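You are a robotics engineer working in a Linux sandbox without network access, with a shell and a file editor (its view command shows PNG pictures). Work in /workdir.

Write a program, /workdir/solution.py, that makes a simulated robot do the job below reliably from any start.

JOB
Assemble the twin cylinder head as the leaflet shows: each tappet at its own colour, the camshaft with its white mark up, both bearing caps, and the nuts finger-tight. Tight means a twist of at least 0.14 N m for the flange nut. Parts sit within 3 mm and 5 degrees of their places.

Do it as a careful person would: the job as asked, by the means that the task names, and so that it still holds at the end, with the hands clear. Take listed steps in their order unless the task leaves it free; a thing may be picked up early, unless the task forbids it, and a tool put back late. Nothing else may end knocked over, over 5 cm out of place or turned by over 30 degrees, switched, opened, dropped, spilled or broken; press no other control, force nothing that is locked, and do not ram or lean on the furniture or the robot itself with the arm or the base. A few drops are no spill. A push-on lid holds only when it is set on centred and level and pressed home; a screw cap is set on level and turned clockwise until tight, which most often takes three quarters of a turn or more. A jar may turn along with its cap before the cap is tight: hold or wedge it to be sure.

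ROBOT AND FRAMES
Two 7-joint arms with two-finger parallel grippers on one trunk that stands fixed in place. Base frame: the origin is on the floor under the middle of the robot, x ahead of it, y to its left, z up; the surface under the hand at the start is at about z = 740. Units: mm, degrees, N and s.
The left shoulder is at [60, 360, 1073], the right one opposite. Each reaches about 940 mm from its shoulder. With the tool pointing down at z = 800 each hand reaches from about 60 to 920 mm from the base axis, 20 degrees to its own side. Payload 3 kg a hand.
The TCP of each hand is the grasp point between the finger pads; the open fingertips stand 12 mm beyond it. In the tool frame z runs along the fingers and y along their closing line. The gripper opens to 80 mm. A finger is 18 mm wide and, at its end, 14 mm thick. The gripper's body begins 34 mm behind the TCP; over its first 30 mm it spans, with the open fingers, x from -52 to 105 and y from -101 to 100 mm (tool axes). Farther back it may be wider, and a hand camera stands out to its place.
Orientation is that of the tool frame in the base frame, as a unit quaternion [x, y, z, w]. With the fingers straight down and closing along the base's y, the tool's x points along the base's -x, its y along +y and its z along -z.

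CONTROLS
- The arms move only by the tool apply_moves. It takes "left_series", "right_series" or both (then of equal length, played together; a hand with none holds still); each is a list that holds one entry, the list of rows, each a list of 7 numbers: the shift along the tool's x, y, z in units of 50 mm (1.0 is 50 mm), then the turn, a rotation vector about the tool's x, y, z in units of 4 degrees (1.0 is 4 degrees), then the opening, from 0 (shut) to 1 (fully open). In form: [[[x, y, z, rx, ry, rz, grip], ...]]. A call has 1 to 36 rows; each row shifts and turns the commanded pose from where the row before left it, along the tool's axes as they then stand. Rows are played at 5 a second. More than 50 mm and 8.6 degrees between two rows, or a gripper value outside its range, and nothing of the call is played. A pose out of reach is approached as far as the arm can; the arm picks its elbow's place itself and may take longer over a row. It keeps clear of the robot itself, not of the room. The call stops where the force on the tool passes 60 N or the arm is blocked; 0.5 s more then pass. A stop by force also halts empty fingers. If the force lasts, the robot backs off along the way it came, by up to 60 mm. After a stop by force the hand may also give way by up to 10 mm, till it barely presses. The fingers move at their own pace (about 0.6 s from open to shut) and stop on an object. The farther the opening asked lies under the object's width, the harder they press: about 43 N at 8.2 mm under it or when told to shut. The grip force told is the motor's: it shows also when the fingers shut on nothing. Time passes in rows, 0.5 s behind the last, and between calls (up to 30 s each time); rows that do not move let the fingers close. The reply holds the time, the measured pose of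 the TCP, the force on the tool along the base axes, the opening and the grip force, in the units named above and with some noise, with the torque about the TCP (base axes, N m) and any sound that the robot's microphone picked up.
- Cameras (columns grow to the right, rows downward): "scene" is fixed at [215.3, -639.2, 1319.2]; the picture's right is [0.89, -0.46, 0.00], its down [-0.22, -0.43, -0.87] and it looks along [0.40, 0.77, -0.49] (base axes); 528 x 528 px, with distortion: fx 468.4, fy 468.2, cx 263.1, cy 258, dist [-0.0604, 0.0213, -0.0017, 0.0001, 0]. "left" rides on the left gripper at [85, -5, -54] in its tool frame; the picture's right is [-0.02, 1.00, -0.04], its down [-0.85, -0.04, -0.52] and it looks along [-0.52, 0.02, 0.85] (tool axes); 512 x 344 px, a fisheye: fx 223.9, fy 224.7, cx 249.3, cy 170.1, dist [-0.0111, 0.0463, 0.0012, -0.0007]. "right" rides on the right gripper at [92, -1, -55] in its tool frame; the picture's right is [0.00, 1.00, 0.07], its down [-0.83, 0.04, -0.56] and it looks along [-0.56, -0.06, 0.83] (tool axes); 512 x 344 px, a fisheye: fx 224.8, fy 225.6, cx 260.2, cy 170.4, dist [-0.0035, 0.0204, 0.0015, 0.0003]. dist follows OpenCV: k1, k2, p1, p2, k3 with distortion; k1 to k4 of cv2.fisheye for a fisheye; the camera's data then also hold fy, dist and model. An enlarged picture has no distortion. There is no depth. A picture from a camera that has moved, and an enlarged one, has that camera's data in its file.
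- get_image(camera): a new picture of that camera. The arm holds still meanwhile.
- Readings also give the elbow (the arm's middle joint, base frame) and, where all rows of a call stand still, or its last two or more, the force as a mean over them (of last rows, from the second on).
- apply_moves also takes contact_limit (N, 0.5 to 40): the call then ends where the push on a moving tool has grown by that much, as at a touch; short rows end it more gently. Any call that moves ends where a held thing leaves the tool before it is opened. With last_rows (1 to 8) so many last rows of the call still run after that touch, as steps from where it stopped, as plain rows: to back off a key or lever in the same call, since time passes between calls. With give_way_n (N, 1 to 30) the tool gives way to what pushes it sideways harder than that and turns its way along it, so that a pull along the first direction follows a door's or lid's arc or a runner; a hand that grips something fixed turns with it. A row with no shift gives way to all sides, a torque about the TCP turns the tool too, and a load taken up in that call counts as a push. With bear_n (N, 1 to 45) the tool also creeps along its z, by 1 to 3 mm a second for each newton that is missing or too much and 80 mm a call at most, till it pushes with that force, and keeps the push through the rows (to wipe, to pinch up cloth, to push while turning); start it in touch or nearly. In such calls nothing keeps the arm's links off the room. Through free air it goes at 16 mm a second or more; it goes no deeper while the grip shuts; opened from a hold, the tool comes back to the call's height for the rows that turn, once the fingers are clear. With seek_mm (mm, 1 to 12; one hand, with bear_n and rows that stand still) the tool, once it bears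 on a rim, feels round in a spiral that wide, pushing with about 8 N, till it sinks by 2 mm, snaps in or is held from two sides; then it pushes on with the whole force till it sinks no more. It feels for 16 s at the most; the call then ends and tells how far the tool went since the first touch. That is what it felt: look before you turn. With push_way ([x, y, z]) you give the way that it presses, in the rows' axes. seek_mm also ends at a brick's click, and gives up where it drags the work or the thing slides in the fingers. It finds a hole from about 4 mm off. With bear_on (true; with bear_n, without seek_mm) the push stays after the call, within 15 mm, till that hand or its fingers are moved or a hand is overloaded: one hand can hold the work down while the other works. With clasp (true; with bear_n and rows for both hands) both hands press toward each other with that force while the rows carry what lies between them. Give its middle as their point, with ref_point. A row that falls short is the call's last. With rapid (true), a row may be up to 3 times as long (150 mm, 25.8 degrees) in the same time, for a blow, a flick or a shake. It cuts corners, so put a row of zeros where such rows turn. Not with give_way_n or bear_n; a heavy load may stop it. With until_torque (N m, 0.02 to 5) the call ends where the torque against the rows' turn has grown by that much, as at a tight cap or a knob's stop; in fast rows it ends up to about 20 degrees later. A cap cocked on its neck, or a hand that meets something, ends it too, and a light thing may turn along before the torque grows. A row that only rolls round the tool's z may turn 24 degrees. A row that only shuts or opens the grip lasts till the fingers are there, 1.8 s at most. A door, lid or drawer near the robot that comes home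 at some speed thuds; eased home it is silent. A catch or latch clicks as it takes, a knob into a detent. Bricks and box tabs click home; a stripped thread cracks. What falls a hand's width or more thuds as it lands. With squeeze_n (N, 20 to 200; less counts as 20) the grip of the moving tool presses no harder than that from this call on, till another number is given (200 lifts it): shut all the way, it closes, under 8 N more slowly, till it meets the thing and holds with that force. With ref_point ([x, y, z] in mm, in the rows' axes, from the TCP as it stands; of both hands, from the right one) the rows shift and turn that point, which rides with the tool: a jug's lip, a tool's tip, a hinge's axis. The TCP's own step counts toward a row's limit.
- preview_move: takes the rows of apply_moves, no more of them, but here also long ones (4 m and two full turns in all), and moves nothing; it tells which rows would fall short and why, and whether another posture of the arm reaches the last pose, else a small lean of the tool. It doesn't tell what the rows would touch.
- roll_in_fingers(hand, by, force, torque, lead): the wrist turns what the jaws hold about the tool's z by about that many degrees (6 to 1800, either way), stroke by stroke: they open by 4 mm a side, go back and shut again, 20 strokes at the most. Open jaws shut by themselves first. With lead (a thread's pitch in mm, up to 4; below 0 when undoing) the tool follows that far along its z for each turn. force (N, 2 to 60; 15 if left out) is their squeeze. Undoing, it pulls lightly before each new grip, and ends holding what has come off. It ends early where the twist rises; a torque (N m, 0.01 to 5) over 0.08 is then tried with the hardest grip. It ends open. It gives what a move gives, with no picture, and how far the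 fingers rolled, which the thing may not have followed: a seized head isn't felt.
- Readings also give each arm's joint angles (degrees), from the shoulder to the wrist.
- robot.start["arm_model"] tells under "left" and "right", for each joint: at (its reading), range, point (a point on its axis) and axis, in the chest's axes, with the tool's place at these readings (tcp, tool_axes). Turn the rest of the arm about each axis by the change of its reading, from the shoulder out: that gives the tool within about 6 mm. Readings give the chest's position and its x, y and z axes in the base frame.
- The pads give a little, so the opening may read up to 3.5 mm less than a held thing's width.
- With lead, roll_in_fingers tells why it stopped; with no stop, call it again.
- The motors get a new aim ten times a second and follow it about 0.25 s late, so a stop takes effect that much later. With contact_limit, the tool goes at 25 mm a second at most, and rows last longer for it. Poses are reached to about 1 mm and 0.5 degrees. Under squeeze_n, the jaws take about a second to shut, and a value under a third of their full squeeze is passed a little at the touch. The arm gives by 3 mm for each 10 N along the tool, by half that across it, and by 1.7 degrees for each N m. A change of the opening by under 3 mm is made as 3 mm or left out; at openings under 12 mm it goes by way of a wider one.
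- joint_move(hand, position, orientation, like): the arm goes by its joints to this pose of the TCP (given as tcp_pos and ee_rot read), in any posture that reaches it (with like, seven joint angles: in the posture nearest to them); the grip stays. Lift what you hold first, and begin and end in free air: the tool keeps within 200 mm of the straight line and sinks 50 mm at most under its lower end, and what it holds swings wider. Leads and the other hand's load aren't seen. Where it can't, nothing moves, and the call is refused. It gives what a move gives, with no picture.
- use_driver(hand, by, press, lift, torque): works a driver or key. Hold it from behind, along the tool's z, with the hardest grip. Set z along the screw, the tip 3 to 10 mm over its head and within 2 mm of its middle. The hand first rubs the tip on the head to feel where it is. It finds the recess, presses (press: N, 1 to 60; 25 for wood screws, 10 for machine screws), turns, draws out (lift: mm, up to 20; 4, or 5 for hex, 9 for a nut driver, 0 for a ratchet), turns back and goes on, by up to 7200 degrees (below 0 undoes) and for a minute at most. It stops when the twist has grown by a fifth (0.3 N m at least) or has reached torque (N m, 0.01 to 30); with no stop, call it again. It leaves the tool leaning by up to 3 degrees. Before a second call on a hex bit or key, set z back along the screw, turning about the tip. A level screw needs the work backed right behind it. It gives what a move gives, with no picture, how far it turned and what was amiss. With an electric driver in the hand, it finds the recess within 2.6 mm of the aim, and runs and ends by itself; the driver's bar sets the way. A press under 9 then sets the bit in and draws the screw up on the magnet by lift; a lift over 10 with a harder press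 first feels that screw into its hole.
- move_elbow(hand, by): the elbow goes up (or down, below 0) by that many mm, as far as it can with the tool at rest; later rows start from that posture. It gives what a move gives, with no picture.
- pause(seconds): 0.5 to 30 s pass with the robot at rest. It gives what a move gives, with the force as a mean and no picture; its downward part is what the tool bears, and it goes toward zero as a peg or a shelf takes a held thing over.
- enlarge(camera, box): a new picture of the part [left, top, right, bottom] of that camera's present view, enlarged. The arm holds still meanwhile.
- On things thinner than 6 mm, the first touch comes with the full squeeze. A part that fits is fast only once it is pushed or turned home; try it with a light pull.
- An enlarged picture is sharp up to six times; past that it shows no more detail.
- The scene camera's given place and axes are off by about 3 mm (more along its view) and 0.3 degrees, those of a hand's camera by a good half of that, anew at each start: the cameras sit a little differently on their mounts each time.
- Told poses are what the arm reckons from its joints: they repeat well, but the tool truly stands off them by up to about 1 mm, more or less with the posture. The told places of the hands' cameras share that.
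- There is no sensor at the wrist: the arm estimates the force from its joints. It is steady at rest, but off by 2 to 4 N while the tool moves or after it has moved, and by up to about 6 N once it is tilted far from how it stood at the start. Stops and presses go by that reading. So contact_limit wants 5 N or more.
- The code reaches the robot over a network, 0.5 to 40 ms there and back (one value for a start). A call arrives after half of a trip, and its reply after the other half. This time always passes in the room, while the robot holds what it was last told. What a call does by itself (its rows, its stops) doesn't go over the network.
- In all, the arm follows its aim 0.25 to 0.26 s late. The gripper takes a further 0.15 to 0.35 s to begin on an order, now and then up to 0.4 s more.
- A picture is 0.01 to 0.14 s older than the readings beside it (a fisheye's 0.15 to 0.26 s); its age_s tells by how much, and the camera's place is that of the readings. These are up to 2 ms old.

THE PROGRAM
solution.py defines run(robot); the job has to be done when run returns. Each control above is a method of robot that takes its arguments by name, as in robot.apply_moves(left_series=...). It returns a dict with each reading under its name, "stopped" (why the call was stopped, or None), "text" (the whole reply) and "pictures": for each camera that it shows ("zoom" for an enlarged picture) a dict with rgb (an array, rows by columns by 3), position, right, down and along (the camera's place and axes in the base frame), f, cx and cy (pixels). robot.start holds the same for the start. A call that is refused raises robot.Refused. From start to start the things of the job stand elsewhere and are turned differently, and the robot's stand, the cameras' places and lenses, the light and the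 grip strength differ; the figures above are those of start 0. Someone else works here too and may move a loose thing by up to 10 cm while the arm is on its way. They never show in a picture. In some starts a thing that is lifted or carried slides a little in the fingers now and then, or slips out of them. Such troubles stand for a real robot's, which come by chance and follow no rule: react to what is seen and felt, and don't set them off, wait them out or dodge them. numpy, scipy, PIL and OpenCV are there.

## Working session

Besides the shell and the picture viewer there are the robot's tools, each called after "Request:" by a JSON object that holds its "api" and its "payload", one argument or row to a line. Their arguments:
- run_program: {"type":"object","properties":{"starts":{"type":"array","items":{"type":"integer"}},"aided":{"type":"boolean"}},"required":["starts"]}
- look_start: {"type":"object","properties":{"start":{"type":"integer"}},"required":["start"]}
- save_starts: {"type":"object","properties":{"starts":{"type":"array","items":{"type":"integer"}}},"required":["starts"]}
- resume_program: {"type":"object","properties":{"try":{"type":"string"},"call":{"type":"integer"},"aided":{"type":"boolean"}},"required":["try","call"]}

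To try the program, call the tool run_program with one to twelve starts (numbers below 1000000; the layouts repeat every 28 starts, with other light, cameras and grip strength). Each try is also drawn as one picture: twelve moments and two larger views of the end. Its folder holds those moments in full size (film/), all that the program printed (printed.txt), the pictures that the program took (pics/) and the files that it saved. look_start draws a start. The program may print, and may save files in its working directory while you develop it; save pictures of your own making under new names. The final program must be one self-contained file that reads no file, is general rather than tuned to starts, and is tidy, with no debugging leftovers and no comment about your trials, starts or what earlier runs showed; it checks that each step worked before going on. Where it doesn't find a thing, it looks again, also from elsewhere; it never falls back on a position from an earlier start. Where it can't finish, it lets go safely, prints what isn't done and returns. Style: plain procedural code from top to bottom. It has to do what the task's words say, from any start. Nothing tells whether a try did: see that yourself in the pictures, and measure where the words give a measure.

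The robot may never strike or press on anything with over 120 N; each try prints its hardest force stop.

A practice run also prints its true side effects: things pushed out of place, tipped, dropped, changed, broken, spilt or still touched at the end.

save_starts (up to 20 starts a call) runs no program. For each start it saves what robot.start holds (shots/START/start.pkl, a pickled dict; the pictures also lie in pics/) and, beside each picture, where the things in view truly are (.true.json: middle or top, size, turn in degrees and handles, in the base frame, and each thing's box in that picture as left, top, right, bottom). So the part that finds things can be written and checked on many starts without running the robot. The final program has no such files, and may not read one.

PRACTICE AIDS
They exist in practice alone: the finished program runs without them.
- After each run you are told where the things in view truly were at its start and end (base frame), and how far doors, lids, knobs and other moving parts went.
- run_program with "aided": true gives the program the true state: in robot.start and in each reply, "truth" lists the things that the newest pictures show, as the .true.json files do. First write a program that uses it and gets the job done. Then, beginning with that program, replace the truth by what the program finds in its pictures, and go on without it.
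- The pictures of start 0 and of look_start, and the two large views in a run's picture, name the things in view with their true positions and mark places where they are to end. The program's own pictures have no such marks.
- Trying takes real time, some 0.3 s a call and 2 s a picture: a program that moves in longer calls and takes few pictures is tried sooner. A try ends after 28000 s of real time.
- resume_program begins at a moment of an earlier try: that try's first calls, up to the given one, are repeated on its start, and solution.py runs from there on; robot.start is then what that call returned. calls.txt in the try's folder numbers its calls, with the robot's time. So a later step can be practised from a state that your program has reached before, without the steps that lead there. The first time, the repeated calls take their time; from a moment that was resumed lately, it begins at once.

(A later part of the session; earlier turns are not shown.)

View /workdir/w/m.png

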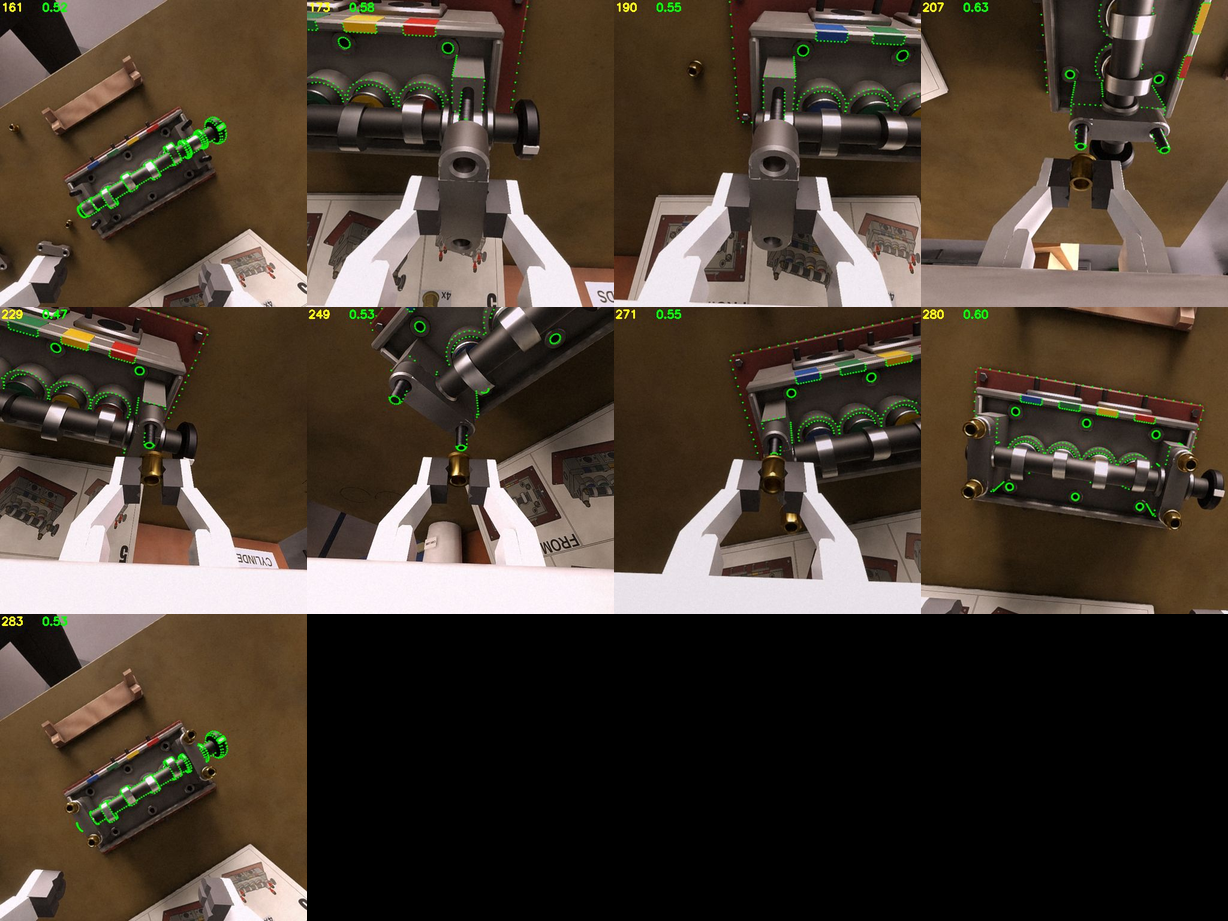

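```bash
cd /workdir && wc -l src/*.py && cat w/build.sh && cat src/a_geometry.py src/b_models.py src/c_vision.py
```

```text
   88 src/a_geometry.py
  202 src/b_models.py
  198 src/c_vision.py
  291 src/d_finding.py
  246 src/e_motion.py
  169 src/f_survey.py
  145 src/g_plan.py
  286 src/h_handle.py
   42 src/z_run.py
 1667 total
#!/bin/bash
cd /workdir; cat src/*.py > solution.py; for f in "$@"; do cat w/$f.py >> solution.py; done; python3 -c "import solution"
"""Assemble the twin cylinder head: tappets, camshaft, bearing caps, nuts.

Things are found by laying the edges of small solid models over the pictures of
the hand cameras. Lengths are in mm, angles in degrees, poses are 4 x 4 matrices.
"""
import itertools
from types import SimpleNamespace

import cv2
import numpy as np
from scipy import ndimage
from scipy.spatial import ConvexHull
from scipy.spatial.transform import Rotation

# ---------------------------------------------------------------- geometry

UP = np.array([0.0, 0.0, 1.0])


def unit(v):
    return v / (np.linalg.norm(v, axis=-1, keepdims=True) + 1e-12)


def wrap(angle, period=360):
    return (angle + period / 2) % period - period / 2


def frame(position=(0, 0, 0), yaw=0, pitch=0, roll=0):
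    pose = np.eye(4)
    pose[:3, :3] = Rotation.from_euler("ZYX", [yaw, pitch, roll], degrees=True).as_matrix()
    pose[:3, 3] = position
    return pose


def apply(pose, points):
    return np.asarray(points, float) @ pose[:3, :3].T + pose[:3, 3]


def inverse(pose):
    return np.linalg.inv(pose)


def shifted(pose, by):
    pose = pose.copy()
    pose[:3, 3] += by
    return pose


def at_height(pose, z):
    return shifted(pose, (z - pose[2, 3]) * UP)


def end_for_end(pose):
    return frame(pose[:3, 3], 180) @ frame(-pose[:3, 3]) @ pose


def heading(pose):
    return np.degrees(np.arctan2(pose[1, 0], pose[0, 0]))


def angle_between(a, b):
    return np.degrees(np.arccos(np.clip(unit(a) @ unit(b), -1, 1)))


def turn_between(a, b):
    return np.degrees(np.arccos(np.clip((np.sum(a[:3, :3] * b[:3, :3]) - 1) / 2, -1, 1)))


def distance(a, b):
    return np.linalg.norm(a[:3, 3] - b[:3, 3])


def magnified(pose, factor, centre):
    return frame(centre) @ np.diag([factor, factor, factor, 1]) @ frame(-centre) @ pose


def blend(start, goal, part):
    turn = Rotation.from_matrix(start[:3, :3].T @ goal[:3, :3]).as_rotvec()
    pose = shifted(start, part * (goal - start)[:3, 3])
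    pose[:3, :3] = start[:3, :3] @ Rotation.from_rotvec(part * turn).as_matrix()
    return pose


def tool_frame(position, yaw=0, pitch=0, roll=0):
    """A hand with its fingers down; pitch leans it about the closing line, camera up."""
    return frame(position, yaw, 0, roll) @ frame(pitch=pitch + 180)


# ---------------------------------------------------------------- models
# Sizes are nominal; the scale of the whole set is measured on the head.
# The head's frame lies on the table: x runs along the bores, y away from the colour patches.

COLOURS = ("red", "yellow", "green", "blue")
BORE_X = (-60, -20, 20, 60)
SADDLE_X, STUD_Y = 95, 28
PLATE_Z, FLOOR_Z, RIM_Z, BORE_Z, SADDLE_Z, STUD_Z = 6, 77, 89.1, 92, 116.7, 150.4
TAPPET_HEIGHT, CAP_HEIGHT, NUT_HEIGHT, REST_Z = 26, 18, 14, 32


def ring(radius, z, x=0, y=0, count=32, phase=0):
    a = np.radians(phase + np.arange(count) * 360 / count)
    return np.c_[x + radius * np.cos(a), y + radius * np.sin(a), np.full(count, z)]


def lathe(profile, x=0, y=0, count=32):
    return np.vstack([ring(radius, z, x, y, count) for radius, z in profile])


def block(xs, ys, zs):
    return np.array(list(itertools.product(xs, ys, zs)), float)


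def lattice(xs, ys, zs, step):
    axes = [np.linspace(low, high, 1 + int(np.ceil(abs(high - low) / step))) for low, high in (xs, ys, zs)]
    return np.stack(np.meshgrid(*axes, indexing="ij"), -1)


def line_samples(a, b, step, normals, crisp, darker=(0, 0, 0), sunk=0):
    """Rows of: point, tangent, two face normals, way to the darker side, crisp, sunk."""
    a, b = np.array(a, float), np.array(b, float)
    count = max(1, round(np.linalg.norm(b - a) / step))
    return [np.r_[a + (b - a) * (i + 0.5) / count, unit(b - a), normals[0], normals[1],
                  darker, crisp, sunk] for i in range(count)]


def marking(corners, normal, step, dark=0, sunk=0, closed=True):
    """An outline on a face; dark is 1 if its inside is darker and -1 if it is lighter."""
    corners = np.array(corners, float)
    rows = []
    for a, b in zip(corners, np.roll(corners, -1, 0)[:None if closed else -1]):
        inward = corners.mean(0) - (a + b) / 2
        rows += line_samples(a, b, step, (normal, normal), 1, dark * unit(inward), sunk)
    return rows


def build(clouds, step, markings=(), plain=()):
    """A model of convex solids; the plain ones only hide things and give no edges."""
    rows, solids = list(markings), []
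    for index, cloud in enumerate(list(clouds) + list(plain)):
        hull = ConvexHull(cloud)
        solids.append({"planes": np.unique(hull.equations.round(4), axis=0),
                       "corners": cloud[hull.vertices]})
        if index >= len(clouds):
            continue
        for face, others in enumerate(hull.neighbors):
            for k, other in enumerate(others):
                normals = hull.equations[[face, other], :3]
                a, b = cloud[np.delete(hull.simplices[face], k)]
                bend = normals[0] @ normals[1]
                if face < other and bend < 0.9995:
                    rows += line_samples(a, b, step, normals, bend < 0.85)
    return {"solids": solids, "edges": np.array(rows),
            "corners": np.vstack([solid["corners"] for solid in solids])}


def scaled(model, scale):
    edges = model["edges"].copy()
    edges[:, :3] *= scale
    solids = [{"planes": solid["planes"] * [1, 1, 1, scale], "corners": solid["corners"] * scale}
              for solid in model["solids"]]
    return {"solids": solids, "edges": edges, "corners": model["corners"] * scale}


def tappet_model():
    top = TAPPET_HEIGHT / 2
    body = lathe([(13.9, -top), (14.95, 1.05 - top), (14.95, top - 0.7), (14.3, top)])
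    return build([body], 3, marking(ring(12.8, top + 0.1), UP, 3))


def nut_model():
    top = NUT_HEIGHT / 2
    hexagon = np.vstack([lathe([(7.5, 2 - top), (7.5, top - 1.3)], count=6), ring(6.2, top, count=24)])
    flange = lathe([(8.75, -top), (8.75, 1.4 - top), (8.2, 2 - top)], count=24)
    holes = (marking(ring(4.35, top - 0.65, count=24), UP, 2, 1, 0.65)
             + marking(ring(4.35, 0.65 - top, count=24), -UP, 2, 1, 0.65))
    return build([hexagon, flange], 2, holes)


def cap_model():
    top = CAP_HEIGHT / 2
    profile = [(10, -top), (10, top - 1.4), (8.6, top)]
    bosses = [lathe(profile, y=y, count=24) for y in (-STUD_Y, STUD_Y)]
    marks = [edge for edge in build(bosses, 3)["edges"] if abs(edge[1]) > STUD_Y]
    for y, side in itertools.product((-STUD_Y, STUD_Y), (-1, 1)):
        marks += marking(ring(4.4, side * (top - 1.5), y=y, count=20), side * UP, 3, 1, 1.5)
    a = np.radians(np.arange(0, 181, 15))
    for side in (-1, 1):
        across = np.array([side, 0.0, 0.0])
        arch = np.c_[np.full(len(a), side * 10), 12.3 * np.cos(a), 12.3 * np.sin(a) - top]
        marks += marking(arch, across, 3, closed=False)
        marks += line_samples((side * 10, -STUD_Y, top), (side * 10, STUD_Y, top), 3, (across, UP), 1)
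        marks += line_samples((-10, side * 12.3, -top), (10, side * 12.3, -top), 3, (-UP, -UP), 1)
        for end in (-1, 1):
            marks += line_samples((side * 10, end * 12.3, -top), (side * 10, end * STUD_Y, -top),
                                  3, (across, -UP), 1)
    return build([], 3, marks, bosses + [block((-10, 10), (-STUD_Y, STUD_Y), (-top, top))])


def camshaft_model():
    """x runs along the shaft, away from the disc; the white mark is up."""
    profiles = [[(10.4, -130), (10.4, 110.5), (9, 112)],
                [(19, -140), (20.8, -138), (20.8, -132), (19, -130)]]
    profiles += [[(11.9, x - 9.5), (11.9, x + 9.5)] for x in (-SADDLE_X, SADDLE_X)]
    profiles += [[(13.7, x - 3.2), (15.2, x - 1.7), (15.2, x + 1.7), (13.7, x + 3.2)]
                 for x in (-SADDLE_X - 14.5, -SADDLE_X + 14.5)]
    clouds = [lathe(profile, count=24)[:, [2, 0, 1]] for profile in profiles]
    lobe = np.vstack([lathe([(radius, -6.15), (radius, 6.15)], y=lift, count=24)
                      for radius, lift in ((13.4, 0), (11.2, 8.8))])[:, [2, 0, 1]]
    clouds += [apply(frame((x, 0, 0), roll=roll), lobe) for x, roll in zip(BORE_X, (77, -31, 31, -77))]
    mark = [(-140, -3.2, 20.9), (-129.6, -3.2, 20.9), (-129.6, 3.2, 20.9), (-140, 3.2, 20.9)]
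    return build(clouds, 4, marking(mark, UP, 1.5, -1))


def rest_model():
    """The camshaft's wooden rest."""
    clouds = [block((-110, 110), (-22, 22), (0, 6))]
    for x, side in itertools.product((-SADDLE_X, SADDLE_X), (-1, 1)):
        section = [(0, 6), (22, 6), (22, 30.7), (15.7, 30.7), (0, 15)]
        clouds.append(np.array([(x + dx, side * y, z) for dx in (-8, 8) for y, z in section], float))
    return build(clouds, 5)


def head_model():
    plate = block((-150, 150), (-85, 85), (0, PLATE_Z))
    marks, clouds = marking(plate[[1, 3, 7, 5]], UP, 12), []
    plain = [plate, block((-115, 115), (-62, 62), (PLATE_Z, FLOOR_Z)), block((-70, 70), (-68, 68), (28, 68))]
    plain += [block((x - 4, x + 4), (-82, 82), (44, 52)) for x in (-63, -17, 17, 63)]
    for side in (-1, 1):
        plain += [block((-115, 115), (side * 55, side * 62), (FLOOR_Z, RIM_Z)),
                  block((side * 109, side * 115), (-62, 62), (FLOOR_Z, RIM_Z))]
        plain += [lathe([(6, PLATE_Z), (6, PLATE_Z + 5)], side * 140, y, 6) for y in (-75, 75)]
    for x in BORE_X:
        plain.append(lathe([(20, FLOOR_Z), (20, BORE_Z)], x, count=16))
        marks += marking(ring(20, BORE_Z, x), UP, 5, -1) + marking(ring(15.15, BORE_Z - 1.4, x), UP, 5, 1, 1.4)
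        marks += marking([(x - 11, -61, RIM_Z), (x - 11, -54.5, RIM_Z), (x + 11, -54.5, RIM_Z),
                          (x + 11, -61, RIM_Z)], UP, 2.5, closed=False)
    for x, y in itertools.product((-78, 0, 78), (-43, 43)):
        marks += marking(ring(4.2, FLOOR_Z + 0.8, x, y, 20), UP, 3, 1)
    for x, side in itertools.product((-SADDLE_X, SADDLE_X), (-1, 1)):
        clouds += [block((x - 10.1, x + 10.1), (side * 12.1, side * 38), (FLOOR_Z, SADDLE_Z)),
                   lathe([(3.8, SADDLE_Z), (3.8, STUD_Z - 1.5), (2.9, STUD_Z)], x, side * STUD_Y, 16)]
        plain.append(block((x - 10, x + 10), (0, side * 13), (FLOOR_Z, SADDLE_Z - 12)))
    return build(clouds, 4, marks, plain)


def leaflet_model(margin=0):
    """A wedge that holds the leaflet and its stand, from the middle of its foot."""
    section = [(1 - margin, 0), (154, 265 + margin), (160 + margin, 265 + margin), (195 + margin, 0)]
    wedge = np.array([(side * (210 + margin), y, z) for side in (-1, 1) for y, z in section], float)
    sheet = [(-210, 0, 1), (210, 0, 1), (210, 148.5, 258), (-210, 148.5, 258)]
    return build([], 8, marking(sheet, (0, -0.87, 0.5), 8, -1), [wedge])


def finger_model(gap):
    """Both fingers and the palm in the tool's frame, with the edges of the black pads."""
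    front, back = np.array([1.0, 0, 0]), np.array([0, 0, -1.0])
    marks, plain = [], [block((-24, 24), (-101, 101), (-100, -34))]
    for side in (-1, 1):
        y = side * (gap / 2 + np.array([0, 8.2, 9.5, 15, 18, 26]))
        plain += [block((-9, 9), y[[0, 3]], (-5, 12)),
                  np.vstack([block((-9, 9), y[[1, 3]], (-5,)), block((-10, 10), y[[4, 5]], (-21,))]),
                  block((-10, 10), y[[3, 5]], (-34, -21))]
        marks += line_samples((9, y[2], -4), (9, y[2], 8), 0.7, (front, front), 1, (0, -side, 0))
        marks += line_samples((8, y[1], -5), (-7, y[1], -5), 1.5, (back, back), 1, (0, -side, 0), 0.3)
        marks += line_samples((9, y[0] + side, -5), (9, y[1] - side, -5), 0.4, (front, front), 1, back)
    return build([], 1, marks, plain)


def shell(xs, ys, zs, step):
    """Points on the faces of a box."""
    points = lattice(xs, ys, zs, step)
    inner = np.zeros(points.shape[:3], bool)
    inner[1:-1, 1:-1, 1:-1] = True
    return points[~inner]


def hand_points(camera, gap):
    """Points all over the fingers, palm, wrist and camera, in the tool's frame."""
    finger = np.vstack([shell((-9, 9), (1, 15), (-5, 12), 4), shell((-10, 10), (13, 21), (-13, -13), 4),
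                        shell((-10, 10), (15, 26), (-30, -21), 5)]) + (0, gap / 2, 0)
    return np.vstack([finger, finger * (1, -1, 1),
                      shell((-22, 22), (-102, 102), (-40, -34), 6),
                      shell((-26, 26), (-102, 102), (-62, -50), 12),
                      shell((-32, 32), (-104, 104), (-100, -75), 13),
                      shell((-54, -32), (-22, 22), (-84, -39), 7),
                      shell((-17, 25), (-18, 18), (-36, 9), 7) + camera,
                      shell((35, 75), (-15, 15), (-135, -85), 15),
                      lathe([(46, -105), (50, -130), (65, -155), (70, -200), (70, -260)], count=24)])


# ---------------------------------------------------------------- pictures and edges


def make_view(picture):
    view = {key: picture[key] for key in ("rgb", "f", "cx", "cy")}
    view["fy"] = picture.get("fy", picture["f"])
    view["fisheye"] = picture["dist"] if picture.get("model") == "fisheye" else None
    view["pose"] = np.eye(4)
    view["pose"][:3] = np.transpose([picture[key] for key in ("right", "down", "along", "position")])
    rgb = np.asarray(picture["rgb"], np.float32)
    view["log"] = np.log(rgb + 0.25 * float(np.median(rgb)) + 6)
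    view["screens"] = []
    return view


def project(view, points):
    p = (np.asarray(points, float) - view["pose"][:3, 3]) @ view["pose"][:3, :3]
    if view["fisheye"] is None:
        factor = 1 / np.maximum(p[..., 2], 1.0)
    else:
        radius = np.hypot(p[..., 0], p[..., 1]) + 1e-9
        theta = np.arctan2(radius, p[..., 2])
        factor = theta * np.polyval(np.r_[view["fisheye"][::-1], 1], np.minimum(theta, 1.6) ** 2) / radius
    return np.stack([view["cx"] + view["f"] * factor * p[..., 0],
                     view["cy"] + view["fy"] * factor * p[..., 1]], -1)


def on_level(view, pixels, z):
    """Where the rays through pixels of an enlarged picture meet a level plane."""
    flat = (np.asarray(pixels, float) - (view["cx"], view["cy"])) / (view["f"], view["fy"])
    rays = np.concatenate([flat, np.ones_like(flat[..., :1])], -1) @ view["pose"][:3, :3].T
    eye = view["pose"][:3, 3]
    return eye + rays * (z - eye[2]) / np.minimum(rays[..., 2:], -1e-3)


def in_picture(view, points, border=2):
    pixels = project(view, points)
    size = np.array(view["rgb"].shape[1::-1])
    return ((pixels >= border) & (pixels <= size - 1 - border)).all(-1)


def sample(view, points, image=None):
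    """The picture's log colours at points of the room."""
    pixels = project(view, points).astype(np.float32)
    grid = pixels.reshape(pixels.shape[0], -1, 2)
    values = cv2.remap(view["log"] if image is None else image, grid, None, cv2.INTER_LINEAR,
                       borderMode=cv2.BORDER_REPLICATE)
    return values.reshape(pixels.shape[:-1] + (-1,))


def pixel_size(view, point):
    """How many mm a pixel spans at this point."""
    across = unit(np.cross(point - view["pose"][:3, 3], view["pose"][:3, 1]))
    return 1 / np.linalg.norm(project(view, point + across) - project(view, point))


def hidden(model, points, eye, margin=0.0):
    """Which points the model hides from the eye, all in the model's frame."""
    result = np.zeros(len(points), bool)
    rays = unit(eye - points)
    for solid in model["solids"]:
        normals, offsets = solid["planes"][:, :3], solid["planes"][:, 3]
        rate = rays @ normals.T + 1e-9
        cross = -(points @ normals.T + offsets - margin) / rate
        enter = np.where(rate < 0, cross, 0).max(1)
        leave = np.where(rate > 0, cross, 1e9).min(1)
        result |= (np.maximum(enter, 0) < leave) & (enter < np.linalg.norm(eye - points, axis=1))
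    return result


def in_sight(view, points):
    """Which points are in the picture and not behind the fingers or a known thing."""
    seen = in_picture(view, points)
    for model, pose in view["screens"]:
        back = inverse(pose)
        seen[seen] = ~hidden(model, apply(back, points[seen]), apply(back, view["pose"][:3, 3]))
    return seen


def visible_edges(model, pose, view, screened=True):
    """Points on the edges that the view shows, their tangents, normals and polarity."""
    eye = view["pose"][:3, 3]
    local_eye = apply(inverse(pose), eye)
    rows = model["edges"]
    sight = unit(local_eye - rows[:, :3])
    first, second = (np.sum(rows[:, k:k + 3] * sight, 1) for k in (6, 9))
    outline = (first > 0) != (second > 0)
    rows = rows[outline | ((rows[:, 15] > 0) & (np.minimum(first, second) > 0.12))]
    lifted = rows[:, :3] + unit(rows[:, 6:9] + rows[:, 9:12]) * (0.15 + rows[:, 16:17])
    keep = ~hidden(model, lifted, local_eye)
    if screened:
        keep[keep] = in_sight(view, apply(pose, lifted[keep]))
    rows = rows[keep]
    points, tangents = apply(pose, rows[:, :3]), unit(rows[:, 3:6] @ pose[:3, :3].T)
    sight = unit(eye - points)
    normals = np.cross(tangents, sight)
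    keep = np.linalg.norm(normals, axis=1) > 0.3
    normals = unit(normals)
    polarity = -np.sign(np.sum(rows[:, 12:15] @ pose[:3, :3].T * normals, 1).round(2))
    return points[keep], np.cross(sight, normals)[keep], normals[keep], polarity[keep]


def edge_peaks(model, pose, view, reach):
    """For each model edge point, the picture's edges across it: offsets and strengths."""
    points, tangents, normals, polarity = visible_edges(model, pose, view)
    if len(points) < 3:
        return None
    pixel = pixel_size(view, points.mean(0))
    step = max(0.8 * pixel, reach / 24)
    half = int(np.ceil(reach / step)) + 3
    across = np.arange(-half, half + 1) * step
    along = np.arange(-2, 3) * step
    patch = sample(view, points[:, None, None] + across[:, None, None] * normals[:, None, None]
                   + along[:, None] * tangents[:, None, None])
    rise = ndimage.gaussian_filter1d(patch.mean(2), 1.2, 1, order=1, mode="nearest")
    slope = np.tensordot(patch, np.arange(-2, 3) / 10, (2, 0))
    askew = np.mean(ndimage.gaussian_filter1d(slope, 1.2, 1) ** 2, 2)
    size = np.sqrt(np.mean(rise ** 2, 2))
    strength = size ** 2 / (size ** 2 + 5 * askew + 0.018 ** 2) * (1 - 0.25 * np.exp(-size / 0.08))
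    strength *= rise.mean(2) * polarity[:, None] >= 0
    before, here, after = size[:, :-2], size[:, 1:-1], size[:, 2:]
    strength = strength[:, 1:-1] * ((here > before) & (here >= after))
    offset = across[1:-1] + step * np.clip(
        0.5 * (after - before) / np.maximum(2 * here - before - after, 1e-6), -1, 1)
    best = np.argsort(-strength, 1)[:, :5]
    return (points, normals, np.take_along_axis(offset, best, 1), np.take_along_axis(strength, best, 1),
            np.full(len(points), max(0.2, 0.7 * pixel)))


def fit(model, pose, views, slack, reaches=(3, 1.5), axes=np.eye(3), pivot=None):
    """Move the model onto the views' edges; gives the pose and how well it lies, 0 to 1.

    slack tells how far the pose may be off: three shifts and three turns along the
    given axes, and the relative scale.
    """
    slack = np.r_[slack[:3], np.radians(slack[3:6]), slack[6] if len(slack) > 6 else 0]
    total, score = np.zeros(7), 0.0
    for reach in reaches:
        found = [peaks for peaks in (edge_peaks(model, pose, view, reach) for view in views) if peaks]
        if not found:
            return pose, 0.0
        points, normals, offsets, strengths, floor = (np.concatenate(column) for column in zip(*found))
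        centre = pose[:3, 3] if pivot is None else pivot
        arm = points - centre
        jacobian = np.c_[normals @ axes, np.cross(arm, normals) @ axes, np.sum(arm * normals, 1)] * slack
        change, index = np.zeros(7), np.arange(len(points))
        for width in reach * np.array([0.7, 0.5, 0.35, 0.25, 0.17, 0.12]):
            width = np.maximum(width, floor)
            miss = offsets - (jacobian @ change)[:, None]
            likely = strengths * np.exp(-0.5 * (miss / width[:, None]) ** 2)
            best = likely.argmax(1)
            weighted = jacobian.T * (0.2 * likely[index, best] / width ** 2)
            change = np.linalg.solve(weighted @ jacobian + np.eye(7), weighted @ offsets[index, best] - total)
        miss = offsets - (jacobian @ change)[:, None]
        likely = strengths * np.exp(-0.5 * (miss / (1.5 * floor[:, None])) ** 2)
        score = likely.max(1).sum() / (len(points) + 5)
        total += change
        change = change * slack
        motion = np.eye(4)
        motion[:3, :3] = Rotation.from_rotvec(axes @ change[3:6]).as_matrix() * (1 + change[6])
        motion[:3, 3] = centre + axes @ change[:3] - motion[:3, :3] @ centre
        pose = motion @ pose
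    return pose, score


def scan(model, poses, view, cell, radius, ignored=None):
    """Slide the model from each pose over a level, in steps of a cell; gives (match, pose), best first."""
    if not poses:
        return []
    factor = min(1.0, pixel_size(view, poses[0][:3, 3]) / cell)
    image = cv2.resize(view["log"], None, fx=factor, fy=factor, interpolation=cv2.INTER_AREA)
    rise = (ndimage.gaussian_filter(image, (0.8, 0.8, 0), (0, 1, 0))
            + 1j * ndimage.gaussian_filter(image, (0.8, 0.8, 0), (1, 0, 0)))
    field = np.mean(rise ** 2, 2) / (np.mean(abs(rise) ** 2, 2) + 0.04 ** 2)
    if ignored is not None:
        field *= 1 - cv2.resize(ignored.astype(np.float32), field.shape[::-1], interpolation=cv2.INTER_AREA)
    reach = int(np.ceil(radius / cell))
    field = np.pad(np.dstack([field.real, field.imag]), ((reach + 1,) * 2, (reach + 1,) * 2, (0, 0)))
    results = []
    for pose in poses:
        points, tangents, _, _ = visible_edges(model, pose, view, screened=False)
        seen = in_picture(view, points)
        if seen.sum() < 10:
            continue
        pixels = project(view, points[seen])
        runs = unit(project(view, points[seen] + tangents[seen]) - pixels) @ [1, 1j]
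        cells = np.round((pixels + 0.5) * factor - 0.5).astype(int)
        low, size = cells.min(0), np.ptp(cells, axis=0) + 1
        template = np.zeros((size[1], size[0], 2), np.float32)
        np.add.at(template, tuple((cells - low).T[::-1]), -np.c_[(runs ** 2).real, (runs ** 2).imag])
        window = field[low[1] + 1:, low[0] + 1:][:size[1] + 2 * reach, :size[0] + 2 * reach]
        _, match, _, at = cv2.minMaxLoc(cv2.matchTemplate(window.astype(np.float32), template, cv2.TM_CCORR))
        middle = points[seen].mean(0)
        moved = on_level(view, project(view, middle) + (np.array(at) - reach) / factor, middle[2])
        results.append((match / (seen.sum() + 0.3 * (~seen).sum() + 5), shifted(pose, moved - middle)))
    return sorted(results, key=lambda result: -result[0])
```

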